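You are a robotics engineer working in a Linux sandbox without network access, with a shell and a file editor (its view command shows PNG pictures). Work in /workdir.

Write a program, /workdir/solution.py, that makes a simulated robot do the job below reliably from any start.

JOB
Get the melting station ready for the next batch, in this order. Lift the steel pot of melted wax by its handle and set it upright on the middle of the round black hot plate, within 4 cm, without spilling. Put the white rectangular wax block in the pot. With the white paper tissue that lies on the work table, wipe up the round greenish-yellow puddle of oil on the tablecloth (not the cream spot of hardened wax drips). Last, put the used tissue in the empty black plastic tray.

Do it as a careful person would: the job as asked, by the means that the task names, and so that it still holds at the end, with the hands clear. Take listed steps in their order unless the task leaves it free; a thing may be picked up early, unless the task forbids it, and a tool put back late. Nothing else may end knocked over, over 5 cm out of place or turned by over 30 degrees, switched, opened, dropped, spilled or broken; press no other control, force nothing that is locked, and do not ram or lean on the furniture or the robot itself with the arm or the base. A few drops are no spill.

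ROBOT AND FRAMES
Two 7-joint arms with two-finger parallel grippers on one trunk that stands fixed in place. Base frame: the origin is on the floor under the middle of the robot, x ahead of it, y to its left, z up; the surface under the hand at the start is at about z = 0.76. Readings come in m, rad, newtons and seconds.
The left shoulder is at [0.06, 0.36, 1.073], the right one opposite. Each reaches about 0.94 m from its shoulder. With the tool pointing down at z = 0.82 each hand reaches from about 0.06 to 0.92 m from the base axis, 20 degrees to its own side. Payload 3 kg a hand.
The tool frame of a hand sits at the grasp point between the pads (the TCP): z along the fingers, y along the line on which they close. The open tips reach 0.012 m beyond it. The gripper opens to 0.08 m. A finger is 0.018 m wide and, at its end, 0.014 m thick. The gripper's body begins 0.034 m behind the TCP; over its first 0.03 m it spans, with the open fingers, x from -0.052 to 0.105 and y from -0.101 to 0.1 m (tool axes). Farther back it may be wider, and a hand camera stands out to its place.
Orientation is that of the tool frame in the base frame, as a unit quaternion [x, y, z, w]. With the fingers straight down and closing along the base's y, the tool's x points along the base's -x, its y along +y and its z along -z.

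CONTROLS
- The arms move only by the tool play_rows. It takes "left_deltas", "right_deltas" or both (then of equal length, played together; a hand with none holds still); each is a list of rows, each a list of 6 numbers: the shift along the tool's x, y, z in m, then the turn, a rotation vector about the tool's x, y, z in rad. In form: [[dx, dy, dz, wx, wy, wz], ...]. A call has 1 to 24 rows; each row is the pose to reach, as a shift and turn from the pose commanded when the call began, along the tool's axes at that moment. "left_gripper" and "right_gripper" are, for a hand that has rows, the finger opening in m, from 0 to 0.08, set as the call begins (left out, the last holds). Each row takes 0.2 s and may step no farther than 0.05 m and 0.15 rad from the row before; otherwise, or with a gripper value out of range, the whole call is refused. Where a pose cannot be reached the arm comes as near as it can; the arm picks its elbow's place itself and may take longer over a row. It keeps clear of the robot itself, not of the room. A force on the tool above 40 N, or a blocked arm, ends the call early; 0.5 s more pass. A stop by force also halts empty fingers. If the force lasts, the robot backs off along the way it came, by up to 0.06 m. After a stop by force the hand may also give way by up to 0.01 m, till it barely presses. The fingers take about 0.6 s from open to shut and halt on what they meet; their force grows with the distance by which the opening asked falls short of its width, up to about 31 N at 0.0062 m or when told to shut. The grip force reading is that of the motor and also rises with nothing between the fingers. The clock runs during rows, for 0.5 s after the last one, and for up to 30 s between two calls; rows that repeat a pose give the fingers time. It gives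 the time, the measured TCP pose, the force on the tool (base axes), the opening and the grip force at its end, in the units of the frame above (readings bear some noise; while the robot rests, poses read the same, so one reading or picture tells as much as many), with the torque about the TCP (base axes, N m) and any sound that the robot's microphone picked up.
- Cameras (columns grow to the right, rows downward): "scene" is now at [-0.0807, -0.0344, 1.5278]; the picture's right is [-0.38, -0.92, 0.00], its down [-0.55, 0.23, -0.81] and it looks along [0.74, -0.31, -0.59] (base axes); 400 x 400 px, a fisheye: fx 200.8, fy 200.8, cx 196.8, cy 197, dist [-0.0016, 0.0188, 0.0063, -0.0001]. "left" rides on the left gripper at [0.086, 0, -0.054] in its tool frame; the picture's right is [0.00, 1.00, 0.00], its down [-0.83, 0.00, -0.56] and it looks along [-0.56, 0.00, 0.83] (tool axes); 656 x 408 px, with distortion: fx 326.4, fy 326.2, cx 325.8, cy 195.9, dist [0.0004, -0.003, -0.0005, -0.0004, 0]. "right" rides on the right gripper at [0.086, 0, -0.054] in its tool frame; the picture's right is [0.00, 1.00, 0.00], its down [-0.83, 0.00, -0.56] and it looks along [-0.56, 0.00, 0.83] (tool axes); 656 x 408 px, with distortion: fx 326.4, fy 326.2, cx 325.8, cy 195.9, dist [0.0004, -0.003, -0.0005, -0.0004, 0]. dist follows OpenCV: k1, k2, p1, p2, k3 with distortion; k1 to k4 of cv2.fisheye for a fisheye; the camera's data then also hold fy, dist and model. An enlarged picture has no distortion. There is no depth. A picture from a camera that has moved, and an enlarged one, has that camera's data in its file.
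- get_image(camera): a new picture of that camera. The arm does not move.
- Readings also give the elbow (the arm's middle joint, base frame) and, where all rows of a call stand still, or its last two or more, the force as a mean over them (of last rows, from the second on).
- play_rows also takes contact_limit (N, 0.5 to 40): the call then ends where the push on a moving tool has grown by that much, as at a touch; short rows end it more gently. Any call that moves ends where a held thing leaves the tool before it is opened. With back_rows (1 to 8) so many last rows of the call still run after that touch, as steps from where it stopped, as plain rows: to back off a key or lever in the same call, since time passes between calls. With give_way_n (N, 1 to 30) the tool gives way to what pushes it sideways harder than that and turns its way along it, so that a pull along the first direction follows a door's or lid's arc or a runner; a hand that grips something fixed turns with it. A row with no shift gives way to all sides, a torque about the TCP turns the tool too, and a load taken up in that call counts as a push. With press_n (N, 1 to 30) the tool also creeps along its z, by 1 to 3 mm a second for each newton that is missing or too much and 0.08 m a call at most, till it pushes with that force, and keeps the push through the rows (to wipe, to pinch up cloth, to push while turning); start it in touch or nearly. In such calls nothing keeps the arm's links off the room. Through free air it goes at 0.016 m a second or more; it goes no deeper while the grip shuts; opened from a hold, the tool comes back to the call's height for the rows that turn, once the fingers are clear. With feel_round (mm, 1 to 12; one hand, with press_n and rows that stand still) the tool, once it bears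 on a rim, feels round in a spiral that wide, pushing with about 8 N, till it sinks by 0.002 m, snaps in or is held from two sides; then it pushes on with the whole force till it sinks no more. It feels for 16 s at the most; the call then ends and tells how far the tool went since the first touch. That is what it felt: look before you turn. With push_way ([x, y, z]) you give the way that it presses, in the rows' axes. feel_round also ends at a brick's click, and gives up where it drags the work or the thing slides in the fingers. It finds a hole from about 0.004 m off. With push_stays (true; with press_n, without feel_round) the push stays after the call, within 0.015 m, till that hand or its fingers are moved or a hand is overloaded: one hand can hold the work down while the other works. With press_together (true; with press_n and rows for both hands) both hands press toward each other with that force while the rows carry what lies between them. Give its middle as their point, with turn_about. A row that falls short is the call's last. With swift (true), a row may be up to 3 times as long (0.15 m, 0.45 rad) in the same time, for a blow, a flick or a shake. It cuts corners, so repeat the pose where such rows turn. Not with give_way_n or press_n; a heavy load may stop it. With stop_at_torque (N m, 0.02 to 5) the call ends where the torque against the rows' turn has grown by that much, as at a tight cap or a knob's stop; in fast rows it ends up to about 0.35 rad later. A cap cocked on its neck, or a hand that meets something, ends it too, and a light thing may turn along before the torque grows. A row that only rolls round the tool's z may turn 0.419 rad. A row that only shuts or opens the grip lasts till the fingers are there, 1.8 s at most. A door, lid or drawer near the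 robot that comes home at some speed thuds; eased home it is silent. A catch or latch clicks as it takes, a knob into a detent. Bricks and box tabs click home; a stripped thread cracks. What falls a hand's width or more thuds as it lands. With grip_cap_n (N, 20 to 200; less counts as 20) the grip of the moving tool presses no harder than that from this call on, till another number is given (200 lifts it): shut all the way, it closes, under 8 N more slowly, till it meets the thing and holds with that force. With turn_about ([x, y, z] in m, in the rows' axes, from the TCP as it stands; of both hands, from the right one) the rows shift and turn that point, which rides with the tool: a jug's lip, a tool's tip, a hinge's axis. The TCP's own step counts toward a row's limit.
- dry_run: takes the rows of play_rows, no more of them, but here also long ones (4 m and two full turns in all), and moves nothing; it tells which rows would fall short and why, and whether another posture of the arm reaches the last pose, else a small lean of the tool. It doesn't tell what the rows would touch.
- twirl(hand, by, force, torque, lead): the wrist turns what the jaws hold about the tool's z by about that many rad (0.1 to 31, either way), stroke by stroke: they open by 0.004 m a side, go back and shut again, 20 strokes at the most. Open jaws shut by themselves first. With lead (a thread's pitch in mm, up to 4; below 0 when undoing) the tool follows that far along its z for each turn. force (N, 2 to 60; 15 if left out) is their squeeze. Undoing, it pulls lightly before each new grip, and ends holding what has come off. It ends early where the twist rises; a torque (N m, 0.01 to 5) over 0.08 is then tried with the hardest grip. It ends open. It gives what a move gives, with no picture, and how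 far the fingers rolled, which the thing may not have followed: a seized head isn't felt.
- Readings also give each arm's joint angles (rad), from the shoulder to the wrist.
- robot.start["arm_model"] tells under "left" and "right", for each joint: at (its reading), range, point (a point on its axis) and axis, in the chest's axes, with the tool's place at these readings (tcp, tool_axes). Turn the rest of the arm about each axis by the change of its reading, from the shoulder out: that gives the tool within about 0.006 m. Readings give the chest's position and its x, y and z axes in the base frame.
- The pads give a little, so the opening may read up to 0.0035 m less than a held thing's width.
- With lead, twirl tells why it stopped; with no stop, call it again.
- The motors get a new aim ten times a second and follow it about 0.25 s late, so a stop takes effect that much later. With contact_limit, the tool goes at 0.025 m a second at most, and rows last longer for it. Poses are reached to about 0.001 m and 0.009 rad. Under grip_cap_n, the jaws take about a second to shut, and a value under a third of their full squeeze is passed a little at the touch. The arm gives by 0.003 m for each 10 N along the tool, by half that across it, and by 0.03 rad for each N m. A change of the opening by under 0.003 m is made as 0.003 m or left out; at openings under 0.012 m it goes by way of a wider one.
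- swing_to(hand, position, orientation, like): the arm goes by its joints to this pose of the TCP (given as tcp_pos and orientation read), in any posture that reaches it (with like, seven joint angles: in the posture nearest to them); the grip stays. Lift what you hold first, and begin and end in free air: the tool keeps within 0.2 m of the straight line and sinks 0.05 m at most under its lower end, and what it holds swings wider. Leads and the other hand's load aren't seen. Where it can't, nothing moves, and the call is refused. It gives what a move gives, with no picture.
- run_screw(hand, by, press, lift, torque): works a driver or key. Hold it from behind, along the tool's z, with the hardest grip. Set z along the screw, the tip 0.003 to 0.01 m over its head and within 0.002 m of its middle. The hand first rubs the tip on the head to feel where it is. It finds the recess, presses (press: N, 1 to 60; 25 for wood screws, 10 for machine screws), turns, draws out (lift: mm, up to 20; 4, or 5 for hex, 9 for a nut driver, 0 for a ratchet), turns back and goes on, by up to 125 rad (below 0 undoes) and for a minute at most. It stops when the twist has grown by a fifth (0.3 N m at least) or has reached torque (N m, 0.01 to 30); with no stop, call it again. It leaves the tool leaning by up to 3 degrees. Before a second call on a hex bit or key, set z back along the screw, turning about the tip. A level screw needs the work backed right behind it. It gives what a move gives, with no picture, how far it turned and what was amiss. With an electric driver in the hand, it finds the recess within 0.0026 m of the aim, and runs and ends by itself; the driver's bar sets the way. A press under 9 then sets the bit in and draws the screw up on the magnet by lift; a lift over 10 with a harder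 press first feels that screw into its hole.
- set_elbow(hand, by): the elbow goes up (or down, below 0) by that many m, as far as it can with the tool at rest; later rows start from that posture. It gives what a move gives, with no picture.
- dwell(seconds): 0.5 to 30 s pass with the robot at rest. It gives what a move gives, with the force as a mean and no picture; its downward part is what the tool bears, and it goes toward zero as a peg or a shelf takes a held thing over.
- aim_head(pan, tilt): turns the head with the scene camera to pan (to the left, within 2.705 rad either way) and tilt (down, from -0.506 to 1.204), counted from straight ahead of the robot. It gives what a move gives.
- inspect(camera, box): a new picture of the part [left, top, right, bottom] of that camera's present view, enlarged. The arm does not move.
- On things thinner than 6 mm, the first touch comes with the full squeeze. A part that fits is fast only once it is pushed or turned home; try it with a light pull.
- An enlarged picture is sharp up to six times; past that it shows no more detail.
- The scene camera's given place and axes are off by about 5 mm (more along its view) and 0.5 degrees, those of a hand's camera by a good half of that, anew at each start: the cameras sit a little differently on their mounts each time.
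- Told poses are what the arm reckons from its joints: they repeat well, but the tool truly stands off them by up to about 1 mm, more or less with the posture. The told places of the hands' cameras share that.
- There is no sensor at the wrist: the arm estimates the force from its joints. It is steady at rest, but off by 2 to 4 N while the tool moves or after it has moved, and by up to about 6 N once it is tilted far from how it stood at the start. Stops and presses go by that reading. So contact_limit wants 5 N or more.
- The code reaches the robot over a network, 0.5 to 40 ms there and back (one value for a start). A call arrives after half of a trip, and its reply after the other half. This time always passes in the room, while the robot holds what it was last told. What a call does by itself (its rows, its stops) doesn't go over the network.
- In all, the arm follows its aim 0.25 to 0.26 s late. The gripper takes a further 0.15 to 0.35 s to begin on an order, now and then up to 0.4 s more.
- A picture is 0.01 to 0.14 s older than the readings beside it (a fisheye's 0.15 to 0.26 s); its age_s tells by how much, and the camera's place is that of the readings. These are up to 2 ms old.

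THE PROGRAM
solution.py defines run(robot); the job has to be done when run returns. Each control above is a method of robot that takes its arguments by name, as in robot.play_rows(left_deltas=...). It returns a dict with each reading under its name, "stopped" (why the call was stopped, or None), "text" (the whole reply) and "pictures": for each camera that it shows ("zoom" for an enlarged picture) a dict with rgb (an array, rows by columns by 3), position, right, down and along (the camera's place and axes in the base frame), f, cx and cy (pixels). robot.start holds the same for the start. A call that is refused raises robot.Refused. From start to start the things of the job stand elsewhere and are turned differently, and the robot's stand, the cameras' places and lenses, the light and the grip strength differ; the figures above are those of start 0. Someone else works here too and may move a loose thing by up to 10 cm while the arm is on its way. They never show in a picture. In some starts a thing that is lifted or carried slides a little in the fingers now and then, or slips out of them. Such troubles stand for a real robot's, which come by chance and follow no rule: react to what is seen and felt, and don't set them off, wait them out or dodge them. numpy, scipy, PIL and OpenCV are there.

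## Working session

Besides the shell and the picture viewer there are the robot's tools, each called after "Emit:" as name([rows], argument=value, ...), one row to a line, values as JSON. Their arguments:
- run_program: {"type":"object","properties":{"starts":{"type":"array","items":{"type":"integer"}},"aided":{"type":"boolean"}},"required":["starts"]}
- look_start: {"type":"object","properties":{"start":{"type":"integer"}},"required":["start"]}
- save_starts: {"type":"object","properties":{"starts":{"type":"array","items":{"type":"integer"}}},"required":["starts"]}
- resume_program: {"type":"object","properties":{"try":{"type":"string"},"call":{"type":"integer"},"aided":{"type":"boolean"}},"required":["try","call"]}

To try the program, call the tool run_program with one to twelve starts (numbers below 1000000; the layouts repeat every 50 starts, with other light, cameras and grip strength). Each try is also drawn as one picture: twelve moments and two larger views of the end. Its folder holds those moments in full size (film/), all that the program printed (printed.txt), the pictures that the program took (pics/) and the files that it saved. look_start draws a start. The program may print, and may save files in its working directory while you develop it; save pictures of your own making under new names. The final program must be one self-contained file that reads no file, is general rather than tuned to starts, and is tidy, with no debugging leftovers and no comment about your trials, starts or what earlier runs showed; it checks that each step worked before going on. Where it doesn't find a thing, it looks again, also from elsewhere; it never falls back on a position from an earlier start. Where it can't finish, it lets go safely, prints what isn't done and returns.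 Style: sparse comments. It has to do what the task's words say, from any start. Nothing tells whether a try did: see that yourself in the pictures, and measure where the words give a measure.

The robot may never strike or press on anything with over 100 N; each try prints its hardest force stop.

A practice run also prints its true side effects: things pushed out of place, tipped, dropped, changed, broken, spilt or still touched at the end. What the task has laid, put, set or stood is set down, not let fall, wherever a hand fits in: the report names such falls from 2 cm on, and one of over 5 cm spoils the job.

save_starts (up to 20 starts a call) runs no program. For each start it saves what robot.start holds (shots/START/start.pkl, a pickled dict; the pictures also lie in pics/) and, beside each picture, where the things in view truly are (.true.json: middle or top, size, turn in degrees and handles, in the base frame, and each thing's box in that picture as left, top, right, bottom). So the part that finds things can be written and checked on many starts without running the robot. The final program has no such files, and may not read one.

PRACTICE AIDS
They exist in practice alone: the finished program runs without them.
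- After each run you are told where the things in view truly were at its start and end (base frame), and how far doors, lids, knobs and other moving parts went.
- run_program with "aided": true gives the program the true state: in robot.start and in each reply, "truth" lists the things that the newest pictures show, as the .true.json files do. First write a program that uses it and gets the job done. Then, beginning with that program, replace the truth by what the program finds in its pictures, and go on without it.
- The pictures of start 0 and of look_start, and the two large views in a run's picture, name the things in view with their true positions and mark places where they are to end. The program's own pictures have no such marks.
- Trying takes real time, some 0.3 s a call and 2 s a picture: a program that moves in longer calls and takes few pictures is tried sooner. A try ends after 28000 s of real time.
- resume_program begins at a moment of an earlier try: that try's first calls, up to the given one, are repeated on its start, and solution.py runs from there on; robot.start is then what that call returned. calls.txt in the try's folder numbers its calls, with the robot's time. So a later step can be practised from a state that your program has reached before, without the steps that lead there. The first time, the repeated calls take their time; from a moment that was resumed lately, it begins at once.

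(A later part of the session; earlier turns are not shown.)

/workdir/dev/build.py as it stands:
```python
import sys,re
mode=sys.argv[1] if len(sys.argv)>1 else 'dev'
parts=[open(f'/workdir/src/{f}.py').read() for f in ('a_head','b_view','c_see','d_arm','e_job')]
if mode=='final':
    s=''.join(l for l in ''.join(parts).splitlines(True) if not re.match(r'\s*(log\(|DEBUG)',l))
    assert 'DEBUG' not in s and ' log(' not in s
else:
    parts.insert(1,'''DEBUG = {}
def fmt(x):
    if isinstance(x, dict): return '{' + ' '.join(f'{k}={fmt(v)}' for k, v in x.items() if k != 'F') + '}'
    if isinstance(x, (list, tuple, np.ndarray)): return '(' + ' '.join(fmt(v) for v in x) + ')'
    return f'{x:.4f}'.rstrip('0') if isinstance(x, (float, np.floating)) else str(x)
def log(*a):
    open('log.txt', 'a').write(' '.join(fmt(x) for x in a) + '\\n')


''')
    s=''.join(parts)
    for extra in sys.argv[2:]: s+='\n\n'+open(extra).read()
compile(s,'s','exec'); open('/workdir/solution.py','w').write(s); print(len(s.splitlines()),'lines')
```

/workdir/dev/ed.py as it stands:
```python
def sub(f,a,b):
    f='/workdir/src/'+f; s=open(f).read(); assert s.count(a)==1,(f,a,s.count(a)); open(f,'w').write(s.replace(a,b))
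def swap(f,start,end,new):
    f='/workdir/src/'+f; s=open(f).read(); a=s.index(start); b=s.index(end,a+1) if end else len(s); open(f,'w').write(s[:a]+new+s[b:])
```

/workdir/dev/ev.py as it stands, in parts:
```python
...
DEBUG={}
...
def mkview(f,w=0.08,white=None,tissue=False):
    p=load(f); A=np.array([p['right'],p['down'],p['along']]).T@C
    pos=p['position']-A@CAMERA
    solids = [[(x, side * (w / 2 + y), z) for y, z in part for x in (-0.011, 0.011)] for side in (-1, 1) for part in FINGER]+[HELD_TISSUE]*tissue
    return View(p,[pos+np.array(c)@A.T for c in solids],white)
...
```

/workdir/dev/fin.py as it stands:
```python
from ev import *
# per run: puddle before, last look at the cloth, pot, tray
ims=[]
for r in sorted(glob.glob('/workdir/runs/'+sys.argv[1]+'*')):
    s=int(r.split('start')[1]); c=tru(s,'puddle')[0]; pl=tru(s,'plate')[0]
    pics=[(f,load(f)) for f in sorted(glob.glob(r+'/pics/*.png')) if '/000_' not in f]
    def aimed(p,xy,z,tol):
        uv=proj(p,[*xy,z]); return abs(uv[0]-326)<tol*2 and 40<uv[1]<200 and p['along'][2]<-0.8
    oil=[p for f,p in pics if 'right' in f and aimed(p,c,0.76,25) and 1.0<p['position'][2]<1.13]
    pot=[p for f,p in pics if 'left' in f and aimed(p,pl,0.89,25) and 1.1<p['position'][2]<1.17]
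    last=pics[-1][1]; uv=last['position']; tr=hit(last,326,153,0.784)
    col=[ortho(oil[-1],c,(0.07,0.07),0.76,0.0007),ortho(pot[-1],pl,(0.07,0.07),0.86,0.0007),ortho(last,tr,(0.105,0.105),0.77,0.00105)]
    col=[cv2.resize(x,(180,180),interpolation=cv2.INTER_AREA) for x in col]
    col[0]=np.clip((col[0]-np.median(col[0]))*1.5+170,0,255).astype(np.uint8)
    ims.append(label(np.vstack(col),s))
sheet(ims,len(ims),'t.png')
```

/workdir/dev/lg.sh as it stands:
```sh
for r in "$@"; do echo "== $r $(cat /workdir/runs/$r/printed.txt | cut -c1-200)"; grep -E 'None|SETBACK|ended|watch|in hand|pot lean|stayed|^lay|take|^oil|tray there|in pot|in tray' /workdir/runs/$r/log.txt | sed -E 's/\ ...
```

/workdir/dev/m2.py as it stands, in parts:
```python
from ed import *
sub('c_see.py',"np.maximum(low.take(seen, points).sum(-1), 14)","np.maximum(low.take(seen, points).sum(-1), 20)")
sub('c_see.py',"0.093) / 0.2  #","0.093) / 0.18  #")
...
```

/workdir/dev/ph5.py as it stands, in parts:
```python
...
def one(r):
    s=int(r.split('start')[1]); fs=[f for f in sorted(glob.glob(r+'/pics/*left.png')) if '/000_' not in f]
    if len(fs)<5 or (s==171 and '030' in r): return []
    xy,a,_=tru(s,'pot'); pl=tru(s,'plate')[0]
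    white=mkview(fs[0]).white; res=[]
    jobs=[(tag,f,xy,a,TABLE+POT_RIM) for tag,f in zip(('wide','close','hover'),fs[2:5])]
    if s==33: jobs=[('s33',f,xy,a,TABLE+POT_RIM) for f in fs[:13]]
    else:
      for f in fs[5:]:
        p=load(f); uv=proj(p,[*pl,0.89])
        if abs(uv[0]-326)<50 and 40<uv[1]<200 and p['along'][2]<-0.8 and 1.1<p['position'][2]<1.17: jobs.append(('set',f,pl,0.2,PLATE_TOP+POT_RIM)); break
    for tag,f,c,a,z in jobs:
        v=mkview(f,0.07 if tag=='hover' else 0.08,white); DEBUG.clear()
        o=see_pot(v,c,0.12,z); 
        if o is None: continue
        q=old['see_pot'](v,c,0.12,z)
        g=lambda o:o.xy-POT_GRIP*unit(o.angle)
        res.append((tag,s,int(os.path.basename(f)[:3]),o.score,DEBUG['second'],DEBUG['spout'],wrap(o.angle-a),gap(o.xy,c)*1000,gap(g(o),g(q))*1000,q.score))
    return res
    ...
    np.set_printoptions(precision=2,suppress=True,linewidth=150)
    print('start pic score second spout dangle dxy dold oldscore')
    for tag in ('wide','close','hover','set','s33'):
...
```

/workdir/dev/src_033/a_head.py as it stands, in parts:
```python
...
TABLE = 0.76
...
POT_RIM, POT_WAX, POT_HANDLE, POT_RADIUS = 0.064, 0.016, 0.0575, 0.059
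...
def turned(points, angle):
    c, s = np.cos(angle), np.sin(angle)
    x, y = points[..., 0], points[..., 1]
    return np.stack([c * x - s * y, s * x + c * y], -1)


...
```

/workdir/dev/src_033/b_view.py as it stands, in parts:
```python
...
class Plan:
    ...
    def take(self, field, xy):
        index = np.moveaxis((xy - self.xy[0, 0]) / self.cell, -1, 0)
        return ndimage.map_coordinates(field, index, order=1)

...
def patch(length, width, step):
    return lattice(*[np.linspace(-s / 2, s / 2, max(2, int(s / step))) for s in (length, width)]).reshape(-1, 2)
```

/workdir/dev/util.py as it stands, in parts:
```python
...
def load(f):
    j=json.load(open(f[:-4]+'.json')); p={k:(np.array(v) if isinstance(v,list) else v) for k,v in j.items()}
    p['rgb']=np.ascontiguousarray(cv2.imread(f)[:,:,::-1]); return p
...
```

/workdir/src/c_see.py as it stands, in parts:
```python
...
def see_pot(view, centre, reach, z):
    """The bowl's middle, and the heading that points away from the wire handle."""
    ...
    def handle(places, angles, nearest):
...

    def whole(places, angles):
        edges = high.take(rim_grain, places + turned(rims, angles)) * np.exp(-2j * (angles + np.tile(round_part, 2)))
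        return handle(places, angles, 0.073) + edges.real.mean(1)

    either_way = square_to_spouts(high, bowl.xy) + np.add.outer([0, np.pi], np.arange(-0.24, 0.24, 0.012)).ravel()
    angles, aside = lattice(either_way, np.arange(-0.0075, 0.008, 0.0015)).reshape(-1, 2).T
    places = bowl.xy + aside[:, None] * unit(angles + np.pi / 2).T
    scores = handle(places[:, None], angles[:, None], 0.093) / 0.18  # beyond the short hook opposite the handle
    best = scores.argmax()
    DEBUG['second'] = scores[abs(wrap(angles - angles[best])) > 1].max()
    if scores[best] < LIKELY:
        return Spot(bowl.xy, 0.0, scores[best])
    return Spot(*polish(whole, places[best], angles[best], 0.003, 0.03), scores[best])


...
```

View /workdir/dev/t.png

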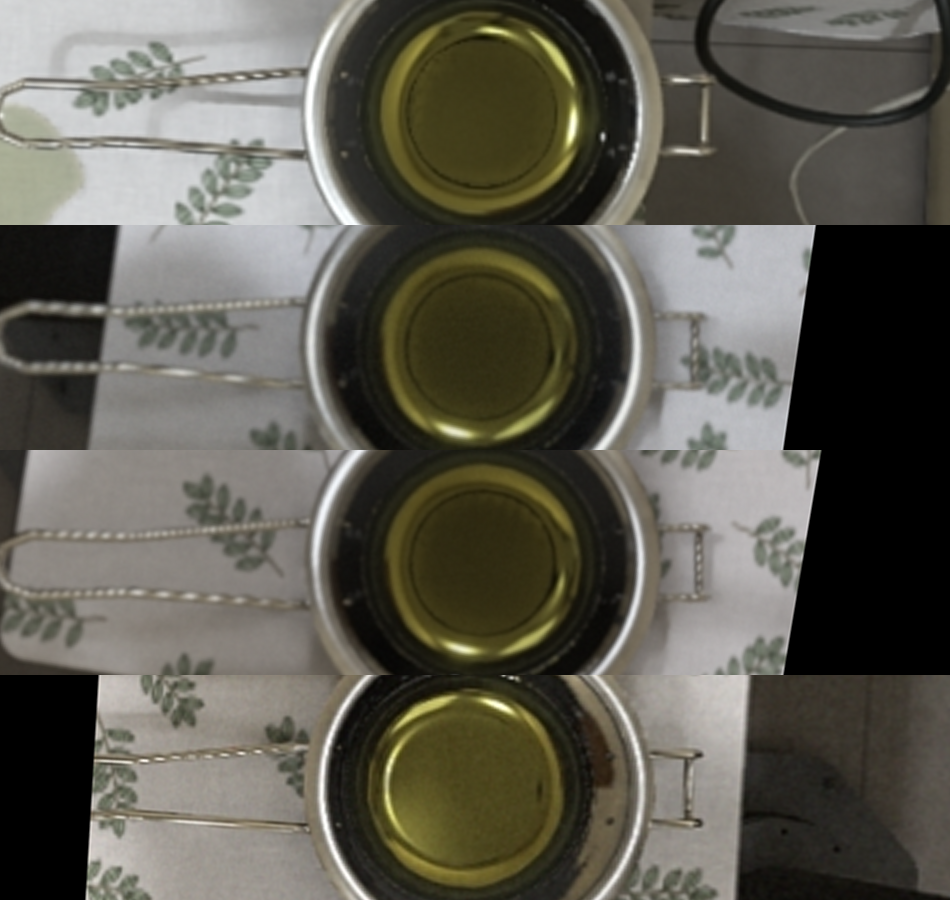

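```bash
cd /workdir/dev; cp ../src/c_see.py c_see_037.py; cat > m4.py <<'E'
from ed import *
sub('c_see.py','''    def whole(places, angles):
''','''    def crossbar(places, angles):
        points = places + turned(patch(0.008, 0.016, 0.0015) + [0.087, 0.0], angles)
        return (low.take(wire_grain, points) * np.exp(-2j * angles)).real.mean(1)

    def whole(places, angles):
''')
swap('c_see.py',"    scores = handle(places[:, None]","    best = scores.argmax()",'''    poses = places[:, None], angles[:, None]
    hook = crossbar(*poses) - crossbar(poses[0], poses[1] + np.pi)  # a short hook stands opposite the handle
    scores = (handle(*poses, 0.093) + 0.25 * hook) / 0.2
    DEBUG['hook'] = hook[scores.argmax()]
''')
E
python m4.py; cat > ph6.py <<'E'
from ph5 import *
L=lambda r:[f for f in sorted(glob.glob(f'/workdir/runs/{r}/pics/*left.png')) if '/000_' not in f]
for r,ids in (('037_start216',(1,5,6)),('037_start266',(1,5,6)),('037_start316',(1,5,6)),('037_start366',(1,5,6)),('036_start83',(2,3,4))):
    fs=L(r); w=mkview(fs[0]).white
    for i in ids:
        DEBUG.clear(); o=see_pot(mkview(fs[i],0.075,w),np.array((0.52,0.12)),0.15,TABLE+POT_RIM)
        print(r,i,o and np.round([o.angle,o.score,DEBUG['second'],DEBUG['hook']],2))
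E
python ph6.py; sed -i "s/DEBUG\['spout'\],wrap/DEBUG['hook'],wrap/; s/second spout/second hook/" ph5.py; python ph5.py; cat > q.py <<'E'
import pickle,numpy as np
np.set_printoptions(precision=2,suppress=True,linewidth=150)
res=pickle.load(open('ph5.pkl','rb'))
A=np.array([r[1:] for r in res if r[0]=='close']); print(A[(A[:,2]-A[:,3]).argsort()][:4])
E
python q.py
```

```text
037_start216 1 [-0.01  2.9   0.23  0.51]
037_start216 5 [1.53 3.19 1.27 0.93]
037_start216 6 [1.53 2.87 0.03 0.39]
037_start266 1 [0.   2.64 0.03 0.5 ]
037_start266 5 [-1.52  3.91  0.08  0.6 ]
037_start266 6 [-1.53  3.17  0.35 -0.27]
037_start316 1 [0.   2.56 0.17 0.4 ]
037_start316 5 [3.32 2.63 0.75 0.42]
037_start316 6 [ 3.31  2.6   0.51 -0.38]
037_start366 1 [0.   2.08 0.12 0.35]
037_start366 5 [-0.68  4.34  0.09  0.59]
037_start366 6 [-0.68  3.55  0.11 -0.07]
036_start83 2 [ 3.08  2.49  0.54 -0.16]
036_start83 3 [3.08 2.49 1.08 0.3 ]
036_start83 4 [ 3.09  3.33  0.16 -0.09]
start pic score second hook dangle dxy dold oldscore
wide 55
 med [ 2.36  0.23  0.38 -0.    3.28  0.3   1.59] 
 min [ 0.45 -0.23  0.08 -0.11  0.15  0.    0.17] 
 max [ 3.37  0.71  0.77  0.28 12.23 26.33  2.41]
[[162.     8.     0.45   0.25   0.08  -0.03   4.01   0.     0.17]
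 [ 34.     8.     0.45   0.07   0.36   0.28   3.11   0.     0.19]
 [128.     8.     0.69   0.29   0.59   0.     1.87   3.38   1.4 ]
 [157.     8.     0.71   0.48   0.44   0.     5.18   2.81   1.38]]
close 53
 med [ 2.58  0.31  0.31 -0.    3.37  0.21  1.84] 
 min [ 1.62 -0.02  0.08 -0.03  0.46  0.01  0.98] 
 max [3.69 0.71 0.7  0.03 6.42 3.84 2.34]
[[202.    11.     1.62   0.25   0.54  -0.     4.28   0.32   0.98]
 [126.    11.     1.63   0.35   0.44   0.01   6.42   0.19   1.07]
 [156.    11.     1.88   0.47   0.26  -0.01   6.23   0.41   1.34]
 [125.    11.     1.9    0.09   0.56  -0.     2.43   0.14   1.11]]
hover 55
 med [ 2.77  0.08 -0.03  0.    3.42  0.27  2.34] 
 min [ 1.77 -0.05 -0.21 -0.04  0.15  0.02  1.72] 
 max [3.29 0.43 0.32 0.02 7.16 1.06 2.72]
[[ 32.    14.     1.77   0.43  -0.05  -0.     1.46   0.49   1.72]
 [173.    14.     1.91   0.31  -0.21   0.01   3.26   0.31   1.78]
 [211.    13.     2.06   0.19   0.    -0.04   6.83   0.71   2.04]
 [202.    14.     2.24   0.26  -0.05   0.     3.37   0.1    2.07]]
set 42
 med [ 2.72  0.44  0.45 -0.01  5.3   0.31  2.06] 
 min [ 2.27  0.28  0.12 -0.04  0.34  0.05  1.61] 
 max [ 3.15  0.66  0.61  0.05 12.06  7.5   2.31]
[[150.    38.     2.27   0.55   0.48  -0.03   5.43   3.     1.63]
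 [159.    39.     2.28   0.66   0.12   0.02   1.59   0.35   2.15]
 [129.    39.     2.28   0.42   0.36   0.     4.53   5.66   1.82]
 [ 35.    39.     2.29   0.52   0.33  -0.01   4.01   0.36   1.8 ]]
s33 11
[[ 33.     4.     1.94   0.55  -0.25   0.01   4.76 209.18   0.25]
 [ 33.     8.     2.04   0.5   -0.23   0.01   4.74 209.7    0.23]
 [ 33.    11.     2.46   0.2    0.53   0.04   1.57 208.53   0.63]
 [ 33.    13.     3.05   0.34   0.38   0.02   2.08 209.93   0.7 ]
 [ 33.    15.     1.93   0.42   0.4    0.03   0.89 209.86   0.67]
 [ 33.    18.     1.59   0.61  -0.3    0.05   7.13 211.1    0.71]
 [ 33.    20.     2.02   0.49   0.3    0.02   0.62 211.76   0.7 ]
 [ 33.    23.     1.72   0.24   0.65   0.04   8.01 210.08   0.41]
 [ 33.    25.     1.94   0.62   0.44   0.03   1.03 208.85   0.62]
 [ 33.    28.     2.95   1.03   0.04   0.02   0.78 210.85   0.61]
 [ 33.    30.     2.07   0.52   0.43   0.03   0.94 209.24   0.65]]
[[126.    11.     1.63   0.35   0.44   0.01   6.42   0.19   1.07]
 [202.    11.     1.62   0.25   0.54  -0.     4.28   0.32   0.98]
 [156.    11.     1.88   0.47   0.26  -0.01   6.23   0.41   1.34]
 [ 39.    11.     1.94   0.53   0.49  -0.02   2.75   0.59   1.07]]
```

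```bash
cd /workdir; python dev/build.py dev; sed -n '/^def square_to_spouts/,/^def hot_plate_stayed/p;' src/c_see.py; sed -n '/def watch_plate/,/def pick_block/p' src/e_job.py
```

```text
1032 lines
def square_to_spouts(plan, bowl):
    """The pot's heading, give or take a half turn, from the slanting flanks of its two spouts."""
    off = np.tile(np.linspace(-0.36, 0.36, 18), 2)
    around = off + np.repeat([np.pi / 2, -np.pi / 2], 18)
    flanks = (np.linspace(0.058, 0.068, 6)[:, None] / np.cos(0.5 - abs(off)))[..., None] * unit(around).T
    angles = np.arange(-np.pi / 2, np.pi / 2, 0.03)[:, None, None]
    edges = plan.take(plan.grain(0.001, 0.03), bowl + turned(flanks, angles)) * np.exp(-2j * (angles + around))
    DEBUG['spout'] = (edges.imag * np.sign(off)).mean((1, 2)).max()
    return angles[(edges.imag * np.sign(off)).mean((1, 2)).argmax()].item()


def see_pot(view, centre, reach, z):
    """The bowl's middle, and the heading that points away from the wire handle."""
    bowl = see_bowl(view, centre, reach, z)
    if bowl is None:
        return None
    low, high = Plan(view, bowl.xy, 0.19, z - POT_RIM + POT_HANDLE, 0.001), Plan(view, bowl.xy, 0.09, z, 0.001)
    wire_grain, rim_grain, seen = low.grain(0.0007, 0.025), high.grain(0.0007, 0.1), low.seen.astype(float)
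    round_part = np.concatenate([np.linspace(-1, 1, 20), np.pi + np.linspace(-1, 1, 20)])
    rims = np.concatenate([r * unit(round_part).T for r in (POT_RADIUS, POT_RADIUS + 0.008)])

    def handle(places, angles, nearest):
        back = np.arange(nearest, 0.17, 0.0025)
        spread = np.interp(back, [0.07, 0.14], [0.0158, 0.0115])
        wires = np.array([np.c_[-back, k * spread + d] for k in (-1, 1) for d in (-0.0017, 0.0017, -0.007, 0.007)])
        points = places[:, None] + turned(wires, angles[:, None])
        edges = -(low.take(wire_grain, points) * np.exp(-2j * angles[:, None])).real
        edges = edges.sum(-1) / np.maximum(low.take(seen, points).sum(-1), 20)
        each = edges.reshape(-1, 2, 4) @ [0.5, 0.5, -0.25, -0.25]  # a wire's two edges, and none beside it
        return (each.mean(1) + each.min(1)) / 2

    def crossbar(places, angles):
        points = places + turned(patch(0.008, 0.016, 0.0015) + [0.087, 0.0], angles)
        return (low.take(wire_grain, points) * np.exp(-2j * angles)).real.mean(1)

    def whole(places, angles):
        edges = high.take(rim_grain, places + turned(rims, angles)) * np.exp(-2j * (angles + np.tile(round_part, 2)))
        return handle(places, angles, 0.073) + edges.real.mean(1)

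    either_way = square_to_spouts(high, bowl.xy) + np.add.outer([0, np.pi], np.arange(-0.24, 0.24, 0.012)).ravel()
    angles, aside = lattice(either_way, np.arange(-0.0075, 0.008, 0.0015)).reshape(-1, 2).T
    places = bowl.xy + aside[:, None] * unit(angles + np.pi / 2).T
    poses = places[:, None], angles[:, None]
    hook = crossbar(*poses) - crossbar(poses[0], poses[1] + np.pi)  # a short hook stands opposite the handle
    scores = (handle(*poses, 0.093) + 0.25 * hook) / 0.2
    DEBUG['hook'] = hook[scores.argmax()]
    best = scores.argmax()
    DEBUG['second'] = scores[abs(wrap(angles - angles[best])) > 1].max()
    if scores[best] < LIKELY:
        return Spot(bowl.xy, 0.0, scores[best])
    return Spot(*polish(whole, places[best], angles[best], 0.003, 0.03), scores[best])


def hot_plate_stayed(before, after, plate):
    def watch_plate(self):
        """The held pot hides the hot plate from the left hand, so the right hand watches it from the side."""
        plate = self.last[THE_PLATE].xy
        view = self.right.look(plate, PLATE_TOP, 0.34, turn=1.15, lean=-0.45, alone=False)
        seen = see_plate(view, plate, 0.15, PLATE_TOP)
        log('watch', seen and seen[:3])
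        if self.pot is THE_POT and seen and gap(seen.xy, plate) > 0.03:
            raise Setback('the hot plate has moved')
        return view

    def pot_onto_plate(self):
        arm, thing = self.left, self.pot
        handle_z, set_z = thing.z - POT_RIM + POT_HANDLE, PLATE_TOP + POT_HANDLE
        if thing is THE_POT:
            self.find(arm, THE_PLATE)
        plate = self.last[THE_PLATE].xy

        def hover(pot):
            grasp = at(pot.xy - POT_GRIP * unit(pot.angle), handle_z)
            turn = arm.outward + 2.3 + wrap(pot.angle - 2.3)  # the way round that the wrist allows
            lean = arm.lean_to_reach(grasp, turn, POT_LEAN) or POT_LEAN / 2
            log('pot lean', lean)
            arm.travel(grasp + 0.07 * UP, turn, min(lean, POT_LEAN), opening=0.07)

        self.approach(arm, thing, hover)
        if not arm.lower(handle_z, 8, leeway=0.003):
            raise Bump('the hand does not get down to the handle')
        turns_round = abs(arm.turn - arm.outward - POT_HEADING) > 0.8  # the right hand keeps away till that is done
        side_view = None if turns_round else self.watch_plate()
        if gap(self.bowl_in_hand(), [POT_GRIP, 0.0]) > 0.015:
            raise Setback('the pot has moved')
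        arm.grip(0.045)
        arm.take('pot', 0.026, 0.038)
        self.pot = THE_POT

        ahead, low = unit(POT_HEADING), set_z + 0.012 + 0.15 * (POT_LEAN - arm.lean)  # with less lean the pot sags
        arm.rise(low + 0.038, step=0.015, ease=True)
        if thing is THE_POT:
            arm.move(at(plate - (POT_GRIP + 0.14) * ahead, arm.aim[2]), POT_HEADING + arm.outward, step=0.02, ease=True)
        side_view = side_view or self.watch_plate()
        arm.move(at(plate - POT_GRIP * ahead, arm.aim[2]), POT_HEADING + arm.outward, step=0.02, ease=True)
        arm.move(at(plate - turned(self.bowl_in_hand(), POT_HEADING), low), step=0.01, ease=True)
        if not hot_plate_stayed(side_view, self.right.view(), plate):
            raise Setback('the hot plate has moved')
        if not arm.lower(set_z - 0.001, 10, step=0.003):
            raise Bump('something is in the way on the hot plate')
        arm.let_go()

        bowl = self.look_closely(arm, THE_SET_BOWL, plate)
        if bowl is None or gap(bowl.xy, plate) > 0.022:
            if bowl and gap(bowl.xy, plate) < 0.06:
                self.pot, self.last[THE_SET_POT] = THE_SET_POT, bowl
            raise Setback('the pot is not on the middle of the hot plate')
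        self.last[THE_SET_BOWL] = bowl

    def pick_block(self, arm):
```

Emit:
run_program(starts=[133,183,84,82,89,88])

```text
start 133: the program ran to its end; ended at 273 s after 148 calls; force stops 1, the hardest at 40 N; side effects: none; picture: runs/038_start133/film.png
truly, at the start (base frame, m): melting pot middle [0.507, 0.146, 0.792], turned 86.0 degrees; hot plate top [0.83, 0.26, 0.832], turned -90.0 degrees; wax block middle [0.597, -0.032, 0.769], turned 43.0 degrees; paper tissue middle [0.681, -0.064, 0.767], its own corners [[0.685, -0.014, 0.766], [0.681, -0.014, 0.766], [0.681, -0.014, 0.767], [0.685, -0.015, 0.767]], 29% lying open; black plastic tray middle [0.433, -0.29, 0.772], turned 102.0 degrees; fringed coaster middle [0.718, -0.284, 0.762], turned -90.0 degrees; wicked tealight tin middle [0.767, -0.131, 0.77], turned 4.0 degrees; wicked tealight tin middle [0.806, -0.131, 0.77], turned 17.0 degrees; glass votive candle middle [0.839, -0.28, 0.786], turned -84.0 degrees; wicked tealight tin middle [0.798, -0.093, 0.771], turned -157.0 degrees; power strip switch middle [0.619, 0.412, 0.79], turned to 12.0 degrees (shut -12.0, open 12.0); wick holder stick middle [0.847, -0.156, 0.773], turned -164.0 degrees; wicked tealight tin middle [0.794, -0.053, 0.77], turned -57.0 degrees; glass votive candle middle [0.831, -0.332, 0.786], turned -48.0 degrees; white tealight middle [0.843, -0.118, 0.767], turned -63.0 degrees; wicked tealight tin middle [0.775, -0.018, 0.77], turned 126.0 degrees
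truly, at the end (base frame, m): melting pot middle [0.786, 0.251, 0.864], turned -78.0 degrees; hot plate top [0.83, 0.26, 0.832], turned -90.0 degrees; wax block middle [0.835, 0.257, 0.845], turned -5.0 degrees; paper tissue middle [0.431, -0.29, 0.767], its own corners [[0.453, -0.273, 0.764], [0.435, -0.281, 0.764], [0.414, -0.277, 0.764], [0.422, -0.262, 0.764]], 13% lying open; black plastic tray middle [0.433, -0.29, 0.772], turned 102.0 degrees; power strip switch middle [0.619, 0.412, 0.79], turned to 12.0 degrees (shut -12.0, open 12.0); hot plate plug middle [0.7, 0.413, 0.79], turned -90.0 degrees; power strip middle [0.663, 0.413, 0.774], turned -90.0 degrees; hot plate cord middle [0.638, 0.357, 0.749]; empty tealight tin middle [0.775, 0.456, 0.868], turned -93.0 degrees; empty tealight tin middle [0.763, 0.452, 0.847], turned -74.0 degrees; empty tealight tin middle [0.753, 0.472, 0.84], turned -91.0 degrees; empty tealight tin middle [0.75, 0.496, 0.855], turned -90.0 degrees; empty tealight tin middle [0.749, 0.528, 0.87], turned -107.0 degrees; empty tealight tin middle [0.801, 0.445, 0.872], turned -80.0 degrees; empty tealight tin middle [0.786, 0.502, 0.86], turned 172.0 degrees
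truly, parts that move: power strip switch turns from -12 (shut) to 12 (open) degrees: 12 at the start, 12 to 12 on the way, 12 at the end; heat dial turns from 0 (shut) to 180 (open) degrees: 0 at the start, 0 to 0 on the way, 0 at the end

start 183: the program ran to its end; ended at 223 s after 119 calls; force stops 0; side effects: none; picture: runs/038_start183/film.png
truly, at the start (base frame, m): melting pot middle [0.507, 0.146, 0.792], turned 87.0 degrees; hot plate top [0.83, 0.26, 0.832], turned -90.0 degrees; wax block middle [0.597, -0.032, 0.769], turned 43.0 degrees; paper tissue middle [0.681, -0.063, 0.767], its own corners [[0.685, -0.014, 0.766], [0.681, -0.014, 0.766], [0.681, -0.014, 0.767], [0.685, -0.014, 0.767]], 29% lying open; black plastic tray middle [0.433, -0.29, 0.772], turned 102.0 degrees; power strip switch middle [0.619, 0.413, 0.79], turned to 12.0 degrees (shut -12.0, open 12.0); hot plate plug middle [0.7, 0.413, 0.79], turned -90.0 degrees; empty tealight tin middle [0.775, 0.456, 0.868], turned -93.0 degrees; empty tealight tin middle [0.763, 0.452, 0.847], turned -74.0 degrees; power strip middle [0.663, 0.413, 0.774], turned -90.0 degrees; empty tealight tin middle [0.801, 0.445, 0.872], turned -80.0 degrees; hot plate cord middle [0.638, 0.357, 0.749]; empty tealight tin middle [0.753, 0.472, 0.84], turned -91.0 degrees; empty tealight tin middle [0.75, 0.496, 0.855], turned -90.0 degrees; empty tealight tin middle [0.749, 0.528, 0.87], turned -107.0 degrees; empty tealight tin middle [0.829, 0.465, 0.878], turned -76.0 degrees
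truly, at the end (base frame, m): melting pot middle [0.782, 0.253, 0.864], turned -80.0 degrees; hot plate top [0.83, 0.26, 0.832], turned -90.0 degrees; wax block middle [0.831, 0.254, 0.845], turned -6.0 degrees; paper tissue middle [0.429, -0.284, 0.767], its own corners [[0.454, -0.27, 0.764], [0.433, -0.281, 0.764], [0.414, -0.285, 0.764], [0.418, -0.261, 0.764]], 11% lying open; black plastic tray middle [0.433, -0.29, 0.772], turned 102.0 degrees; hot plate plug middle [0.7, 0.413, 0.79], turned -90.0 degrees; power strip middle [0.663, 0.413, 0.774], turned -90.0 degrees; hot plate cord middle [0.638, 0.357, 0.749]; empty tealight tin middle [0.775, 0.456, 0.868], turned -93.0 degrees; empty tealight tin middle [0.763, 0.452, 0.847], turned -74.0 degrees; empty tealight tin middle [0.753, 0.472, 0.84], turned -91.0 degrees; empty tealight tin middle [0.75, 0.496, 0.855], turned -90.0 degrees; empty tealight tin middle [0.749, 0.528, 0.87], turned -107.0 degrees; empty tealight tin middle [0.801, 0.445, 0.872], turned -80.0 degrees; empty tealight tin middle [0.786, 0.502, 0.86], turned 172.0 degrees; empty tealight tin middle [0.755, 0.518, 0.84], turned -80.0 degrees
truly, parts that move: power strip switch turns from -12 (shut) to 12 (open) degrees: 12 at the start, 12 to 12 on the way, 12 at the end; heat dial turns from 0 (shut) to 180 (open) degrees: 0 at the start, 0 to 0 on the way, 0 at the end

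start 84: the program ran to its end; ended at 236 s after 134 calls; force stops 0; side effects: none; picture: runs/038_start84/film.png
truly, at the start (base frame, m): melting pot middle [0.442, 0.102, 0.792], turned -106.0 degrees; hot plate top [0.83, 0.21, 0.832], turned -90.0 degrees; wax block middle [0.414, -0.109, 0.769], turned -107.0 degrees; paper tissue middle [0.681, -0.114, 0.767], its own corners [[0.685, -0.064, 0.766], [0.681, -0.064, 0.766], [0.681, -0.064, 0.767], [0.685, -0.065, 0.767]], 29% lying open; black plastic tray middle [0.418, -0.33, 0.772], turned -5.0 degrees; empty tealight tin middle [0.775, 0.406, 0.868], turned -93.0 degrees; empty tealight tin middle [0.801, 0.395, 0.872], turned -80.0 degrees; empty tealight tin middle [0.763, 0.402, 0.847], turned -74.0 degrees; empty tealight tin middle [0.753, 0.422, 0.84], turned -91.0 degrees; empty tealight tin middle [0.829, 0.415, 0.878], turned -76.0 degrees; empty tealight tin middle [0.75, 0.446, 0.855], turned -90.0 degrees; empty tealight tin middle [0.749, 0.478, 0.87], turned -107.0 degrees; hot plate plug middle [0.7, 0.363, 0.79], turned -90.0 degrees; empty tealight tin middle [0.809, 0.42, 0.858], turned -88.0 degrees; power strip switch middle [0.619, 0.362, 0.79], turned to 12.0 degrees (shut -12.0, open 12.0); empty tealight tin middle [0.786, 0.452, 0.86], turned 172.0 degrees
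truly, at the end (base frame, m): melting pot middle [0.787, 0.201, 0.864], turned -78.0 degrees; hot plate top [0.83, 0.21, 0.832], turned -90.0 degrees; wax block middle [0.834, 0.209, 0.845], turned 175.0 degrees; paper tissue middle [0.421, -0.326, 0.767], its own corners [[0.425, -0.345, 0.764], [0.423, -0.338, 0.764], [0.432, -0.317, 0.764], [0.434, -0.323, 0.764]], 10% lying open; black plastic tray middle [0.418, -0.33, 0.772], turned -5.0 degrees; power strip switch middle [0.619, 0.362, 0.79], turned to 12.0 degrees (shut -12.0, open 12.0); hot plate plug middle [0.7, 0.363, 0.79], turned -90.0 degrees; empty tealight tin middle [0.775, 0.406, 0.868], turned -93.0 degrees; empty tealight tin middle [0.749, 0.478, 0.87], turned -107.0 degrees; power strip middle [0.663, 0.363, 0.774], turned -90.0 degrees; empty tealight tin middle [0.763, 0.402, 0.847], turned -74.0 degrees; empty tealight tin middle [0.75, 0.446, 0.855], turned -90.0 degrees; empty tealight tin middle [0.753, 0.422, 0.84], turned -91.0 degrees; empty tealight tin middle [0.801, 0.395, 0.872], turned -80.0 degrees; hot plate cord middle [0.638, 0.307, 0.749]; empty tealight tin middle [0.755, 0.468, 0.84], turned -80.0 degrees
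truly, parts that move: power strip switch turns from -12 (shut) to 12 (open) degrees: 12 at the start, 12 to 12 on the way, 12 at the end; heat dial turns from 0 (shut) to 180 (open) degrees: 0 at the start, 0 to 0 on the way, 0 at the end

start 82: the program ran to its end; ended at 198 s after 116 calls; force stops 0; side effects: none; picture: runs/038_start82/film.png
truly, at the start (base frame, m): melting pot middle [0.63, 0.19, 0.792], turned -90.0 degrees; hot plate top [0.93, 0.31, 0.832], turned -90.0 degrees; wax block middle [0.54, -0.131, 0.769], turned 85.0 degrees; paper tissue middle [0.781, -0.014, 0.767], its own corners [[0.785, 0.036, 0.766], [0.781, 0.036, 0.766], [0.781, 0.036, 0.767], [0.785, 0.035, 0.767]], 29% lying open; black plastic tray middle [0.535, -0.334, 0.772], turned 179.0 degrees; plastic beaker middle [0.868, 0.145, 0.816], turned -132.0 degrees; fringed coaster middle [0.818, -0.234, 0.762], turned -90.0 degrees; power strip switch middle [0.719, 0.462, 0.79], turned to 12.0 degrees (shut -12.0, open 12.0); hot plate cord middle [0.738, 0.407, 0.749]; heat dial middle [0.886, 0.249, 0.782], turned to 0.0 degrees (shut 0.0, open 180.0); wood slice coaster middle [0.864, 0.149, 0.765], turned -50.0 degrees; hot plate plug middle [0.8, 0.463, 0.79], turned -90.0 degrees; power strip middle [0.763, 0.463, 0.774], turned -90.0 degrees; hot plate middle [0.93, 0.31, 0.796], turned -90.0 degrees; empty tealight tin middle [0.863, 0.502, 0.847], turned -74.0 degrees; empty tealight tin middle [0.875, 0.506, 0.868], turned -93.0 degrees
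truly, at the end (base frame, m): melting pot middle [0.88, 0.297, 0.864], turned -75.0 degrees; hot plate top [0.93, 0.31, 0.832], turned -90.0 degrees; wax block middle [0.917, 0.309, 0.845], turned 2.0 degrees; paper tissue middle [0.542, -0.326, 0.767], its own corners [[0.55, -0.346, 0.764], [0.55, -0.329, 0.764], [0.552, -0.315, 0.764], [0.564, -0.325, 0.764]], 10% lying open; black plastic tray middle [0.535, -0.334, 0.772], turned 179.0 degrees; power strip switch middle [0.719, 0.462, 0.79], turned to 12.0 degrees (shut -12.0, open 12.0); hot plate cord middle [0.738, 0.407, 0.749]
truly, parts that move: power strip switch turns from -12 (shut) to 12 (open) degrees: 12 at the start, 12 to 12 on the way, 12 at the end; heat dial turns from 0 (shut) to 180 (open) degrees: 0 at the start, 0 to 0 on the way, 0 at the end

start 89: the program ran to its end; ended at 195 s after 111 calls; force stops 0; side effects: none; picture: runs/038_start89/film.png
truly, at the start (base frame, m): melting pot middle [0.499, 0.113, 0.792], turned -102.0 degrees; hot plate top [0.83, 0.26, 0.832], turned -90.0 degrees; wax block middle [0.351, -0.039, 0.769], turned -169.0 degrees; paper tissue middle [0.681, -0.064, 0.767], its own corners [[0.685, -0.014, 0.766], [0.681, -0.014, 0.766], [0.681, -0.014, 0.767], [0.685, -0.015, 0.767]], 29% lying open; black plastic tray middle [0.403, -0.367, 0.772], turned -43.0 degrees; fringed coaster middle [0.718, -0.284, 0.762], turned -90.0 degrees; wicked tealight tin middle [0.767, -0.131, 0.77], turned 4.0 degrees; power strip switch middle [0.619, 0.412, 0.79], turned to 12.0 degrees (shut -12.0, open 12.0); wicked tealight tin middle [0.806, -0.131, 0.77], turned 17.0 degrees; wicked tealight tin middle [0.798, -0.093, 0.771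], turned -157.0 degrees; glass votive candle middle [0.839, -0.28, 0.786], turned -84.0 degrees; wicked tealight tin middle [0.794, -0.053, 0.77], turned -57.0 degrees; glass votive candle middle [0.831, -0.332, 0.786], turned -48.0 degrees; hot plate plug middle [0.7, 0.413, 0.79], turned -90.0 degrees; wicked tealight tin middle [0.775, -0.018, 0.77], turned 126.0 degrees; hot plate cord middle [0.638, 0.357, 0.749]
truly, at the end (base frame, m): melting pot middle [0.783, 0.254, 0.864], turned -81.0 degrees; hot plate top [0.83, 0.26, 0.832], turned -90.0 degrees; wax block middle [0.832, 0.261, 0.845], turned 174.0 degrees; paper tissue middle [0.398, -0.372, 0.767], its own corners [[0.417, -0.391, 0.764], [0.395, -0.386, 0.767], [0.404, -0.368, 0.764], [0.398, -0.375, 0.765]], 9% lying open; black plastic tray middle [0.403, -0.367, 0.772], turned -43.0 degrees; power strip switch middle [0.619, 0.412, 0.79], turned to 12.0 degrees (shut -12.0, open 12.0); hot plate plug middle [0.7, 0.413, 0.79], turned -90.0 degrees; power strip middle [0.663, 0.413, 0.774], turned -90.0 degrees; hot plate cord middle [0.638, 0.357, 0.749]; empty tealight tin middle [0.775, 0.456, 0.868], turned -93.0 degrees; empty tealight tin middle [0.763, 0.452, 0.847], turned -74.0 degrees; empty tealight tin middle [0.753, 0.472, 0.84], turned -91.0 degrees; empty tealight tin middle [0.75, 0.496, 0.855], turned -90.0 degrees; empty tealight tin middle [0.749, 0.528, 0.87], turned -107.0 degrees; empty tealight tin middle [0.801, 0.445, 0.872], turned -80.0 degrees; empty tealight tin middle [0.786, 0.502, 0.86], turned 172.0 degrees
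truly, parts that move: power strip switch turns from -12 (shut) to 12 (open) degrees: 12 at the start, 12 to 12 on the way, 12 at the end; heat dial turns from 0 (shut) to 180 (open) degrees: 0 at the start, 0 to 0 on the way, 0 at the end

start 88: the program ran to its end; ended at 198 s after 116 calls; force stops 0; side effects: none; picture: runs/038_start88/film.png
truly, at the start (base frame, m): melting pot middle [0.453, 0.051, 0.792], turned -97.0 degrees; hot plate top [0.83, 0.21, 0.832], turned -90.0 degrees; wax block middle [0.366, -0.206, 0.769], turned 53.0 degrees; paper tissue middle [0.681, -0.113, 0.767], its own corners [[0.685, -0.064, 0.766], [0.681, -0.064, 0.766], [0.681, -0.064, 0.767], [0.685, -0.064, 0.767]], 29% lying open; black plastic tray middle [0.54, -0.33, 0.772], turned 89.0 degrees; plastic beaker middle [0.768, 0.045, 0.816], turned -132.0 degrees; power strip switch middle [0.619, 0.363, 0.79], turned to 12.0 degrees (shut -12.0, open 12.0); heat dial middle [0.786, 0.15, 0.782], turned to 0.0 degrees (shut 0.0, open 180.0); hot plate cord middle [0.638, 0.307, 0.749]; hot plate plug middle [0.7, 0.363, 0.79], turned -90.0 degrees; wood slice coaster middle [0.764, 0.049, 0.765], turned -50.0 degrees; power strip middle [0.663, 0.363, 0.774], turned -90.0 degrees; hot plate middle [0.83, 0.21, 0.796], turned -90.0 degrees; empty tealight tin middle [0.763, 0.402, 0.847], turned -74.0 degrees; empty tealight tin middle [0.775, 0.406, 0.868], turned -93.0 degrees; empty tealight tin middle [0.801, 0.395, 0.872], turned -80.0 degrees
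truly, at the end (base frame, m): melting pot middle [0.785, 0.202, 0.864], turned -78.0 degrees; hot plate top [0.83, 0.21, 0.832], turned -90.0 degrees; wax block middle [0.833, 0.208, 0.845], turned -5.0 degrees; paper tissue middle [0.546, -0.322, 0.767], its own corners [[0.561, -0.315, 0.767], [0.557, -0.315, 0.765], [0.523, -0.316, 0.764], [0.528, -0.295, 0.766]], 12% lying open; black plastic tray middle [0.54, -0.33, 0.772], turned 89.0 degrees; power strip switch middle [0.619, 0.363, 0.79], turned to 12.0 degrees (shut -12.0, open 12.0); hot plate plug middle [0.7, 0.363, 0.79], turned -90.0 degrees; empty tealight tin middle [0.775, 0.406, 0.868], turned -93.0 degrees; power strip middle [0.663, 0.363, 0.774], turned -90.0 degrees; empty tealight tin middle [0.749, 0.478, 0.87], turned -107.0 degrees; empty tealight tin middle [0.763, 0.402, 0.847], turned -74.0 degrees; empty tealight tin middle [0.75, 0.446, 0.855], turned -90.0 degrees; empty tealight tin middle [0.753, 0.422, 0.84], turned -91.0 degrees; empty tealight tin middle [0.801, 0.395, 0.872], turned -80.0 degrees; hot plate cord middle [0.638, 0.307, 0.749]; empty tealight tin middle [0.755, 0.468, 0.84], turned -80.0 degrees
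truly, parts that move: power strip switch turns from -12 (shut) to 12 (open) degrees: 12 at the start, 12 to 12 on the way, 12 at the end; heat dial turns from 0 (shut) to 180 (open) degrees: 0 at the start, 0 to 0 on the way, 0 at the end
```

```bash
cd /workdir; bash dev/lg.sh 038_start{133,183,84,82,89,88}; grep -h 'close left pot (' runs/038*/log.txt | cut -c1-150; cd dev; python fin.py 038; cp t.png t1.png; python fin.py 033; python - <<'E'
import cv2,numpy as np
a,b=cv2.imread('/workdir/dev/t1.png'),cv2.imread('/workdir/dev/t.png')
a=np.pad(a,((0,0),(0,b.shape[1]-a.shape[1]),(0,0))); cv2.imwrite('/workdir/dev/t.png',np.vstack([a,b]))
E
```

```text
== 038_start133 
pot lean 0.62;hover pot None ;pot lean 0.62;in hand 0.07 (0.1063 0.0032) ;take pot 0.032 42.8;watch s=1.0015;in hand 0.0313 (0.1112 0.0023) ;stayed 0.9682;wide left wax block None ;take wax block 0.0354 103.7;lay 0.;end 105.2 the held thing left the tool; the comm;SETBACK the wax block slipped out;block in pot False pale=0;take wax block 0.0354 125.;lay 0.;end 126.2 the held thing left the tool; the comm;SETBACK the wax block slipped out;block in pot False pale=0;take wax block 0.0354 143.1;lay 0.;block in pot True pale=1748;oil 3447 u0;end 183.4 the force on the tool changed by as mu;take tissue 0.002 186.9;end 197.4 the force on the tool passed its limit;SETBACK the right arm did not get there (stopped;oil 294 u0;oil 0 u0;tray there (1.1598 2.7239 2.6411);tissue in tray True wad=591;
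== 038_start183 
pot lean 0.62;in hand 0.07 (0.0972 -0.0024) ;take pot 0.0332 28.6;watch s=1.1162;in hand 0.0332 (0.0962 -0.0034) ;stayed 0.9866;wide left wax block None ;take wax block 0.0352 90.7;lay 0.;block in pot True pale=1762;oil 3326 u0;end 132.7 the force on the tool changed by as mu;take tissue 0.0022 136.1;oil 867 u0;oil 33 u0;oil 0 u0;tray there (1.1268 2.8424 2.5213);tissue in tray True wad=613;
== 038_start84 
pot lean 0.52;watch s=1.0347;in hand 0.0701 (0.1038 0.0027) ;take pot 0.0324 29.1;end 31.2 the held thing left the tool; the comma;SETBACK the pot slipped out;pot lean 0.46;watch s=1.046;in hand 0.0701 (0.1024 0.0009) ;take pot 0.0326 57.;in hand 0.0307 (0.1158 0.0016) ;stayed 0.9277;wide left wax block None ;take wax block 0.0353 103.1;lay 0.;block in pot True pale=1771;oil 3313 u0;end 143.8 the force on the tool changed by as mu;take tissue 0.0022 147.;oil 532 u0;oil 0 u0;tray there (1.5152 2.4002 0.3226);tissue in tray True wad=649;
== 038_start82 
pot lean 0.62;watch s=1.0782;in hand 0.0701 (0.1042 -0.0028) ;take pot 0.0323 30.2;in hand 0.0309 (0.1139 -0.0008) ;stayed 0.9531;wide left wax block None ;take wax block 0.0354 73.5;lay 0.32;block in pot True pale=1704;oil 2175 u0;wide right tissue None ;wide right tissue None ;end 121.2 the force on the tool changed by as mu;take tissue 0.0022 124.6;oil 1375 u0;oil 88 u0;oil 0 u0;tray there (1.4861 0.6936 2.3142);tissue in tray True wad=577;
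== 038_start89 
pot lean 0.56;watch s=1.0071;in hand 0.07 (0.1025 -0.0026) ;take pot 0.0329 28.7;in hand 0.0329 (0.1032 -0.0019) ;stayed 0.8694;wide left wax block None ;take wax block 0.0355 68.5;lay 0.;block in pot True pale=1636;oil 3408 u0;end 110.4 the force on the tool changed by as mu;take tissue 0.002 113.7;oil 555 u0;oil 0 u0;tray there (1.481 2.5559 2.3892);tissue in tray True wad=547;
== 038_start88 
pot lean 0.62;watch s=1.0608;in hand 0.07 (0.1015 0.0007) ;take pot 0.0328 27.9;in hand 0.0328 (0.1018 0.0009) ;stayed 0.6565;wide left wax block None ;take wax block 0.0351 70.9;lay 0.;block in pot True pale=1750;oil 3391 u0;end 109.3 the force on the tool changed by as mu;take tissue 0.002 112.6;oil 544 u0;oil 80 u0;oil 0 u0;tray there (1.2143 2.7599 2.652);tissue in tray True wad=578;
close left pot ((0.4591 0.1473) 3.1038 2.2485) {wax=0.8486 disc=2.1601 spout=0.2363 hook=0.3548 second=1.1815}
close left pot ((0.4615 0.1509) 3.0745 2.5444) {wax=0.847 disc=2.2572 spout=0.237 hook=0.4145 second=1.1077}
close left pot ((0.4531 0.147) 3.1053 2.2687) {wax=0.8349 disc=2.212 spout=0.1995 hook=0.4707 second=0.9555}
close left pot ((0.6775 0.1919) 0.0042 1.1062) {wax=0.8345 disc=2.7207 spout=0.2172 hook=0.3122 second=0.1944}
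close left pot ((0.4893 0.0887) -0.2875 3.0253) {wax=0.8428 disc=2.6861 spout=0.2123 hook=0.6499 second=-0.0448}
close left pot ((0.4729 0.0885) -0.433 3.6574) {wax=0.843 disc=2.5722 spout=0.1944 hook=0.633 second=0.3183}
close left pot ((0.5033 0.0439) -0.127 2.4126) {wax=0.8385 disc=2.7827 spout=0.2404 hook=0.3118 second=0.3849}
close left pot ((0.5486 0.1039) -0.2238 2.0805) {wax=0.8282 disc=2.742 spout=0.2151 hook=0.3635 second=0.0829}Traceback (most recent call last):
  File "/workdir/dev/fin.py", line 12, in <module>
    col=[ortho(oil[-1],c,(0.07,0.07),0.76,0.0007),ortho(pot[-1],pl,(0.07,0.07),0.86,0.0007),ortho(last,tr,(0.105,0.105),0.77,0.00105)]
               ~~~^^^^
IndexError: list index out of range
```

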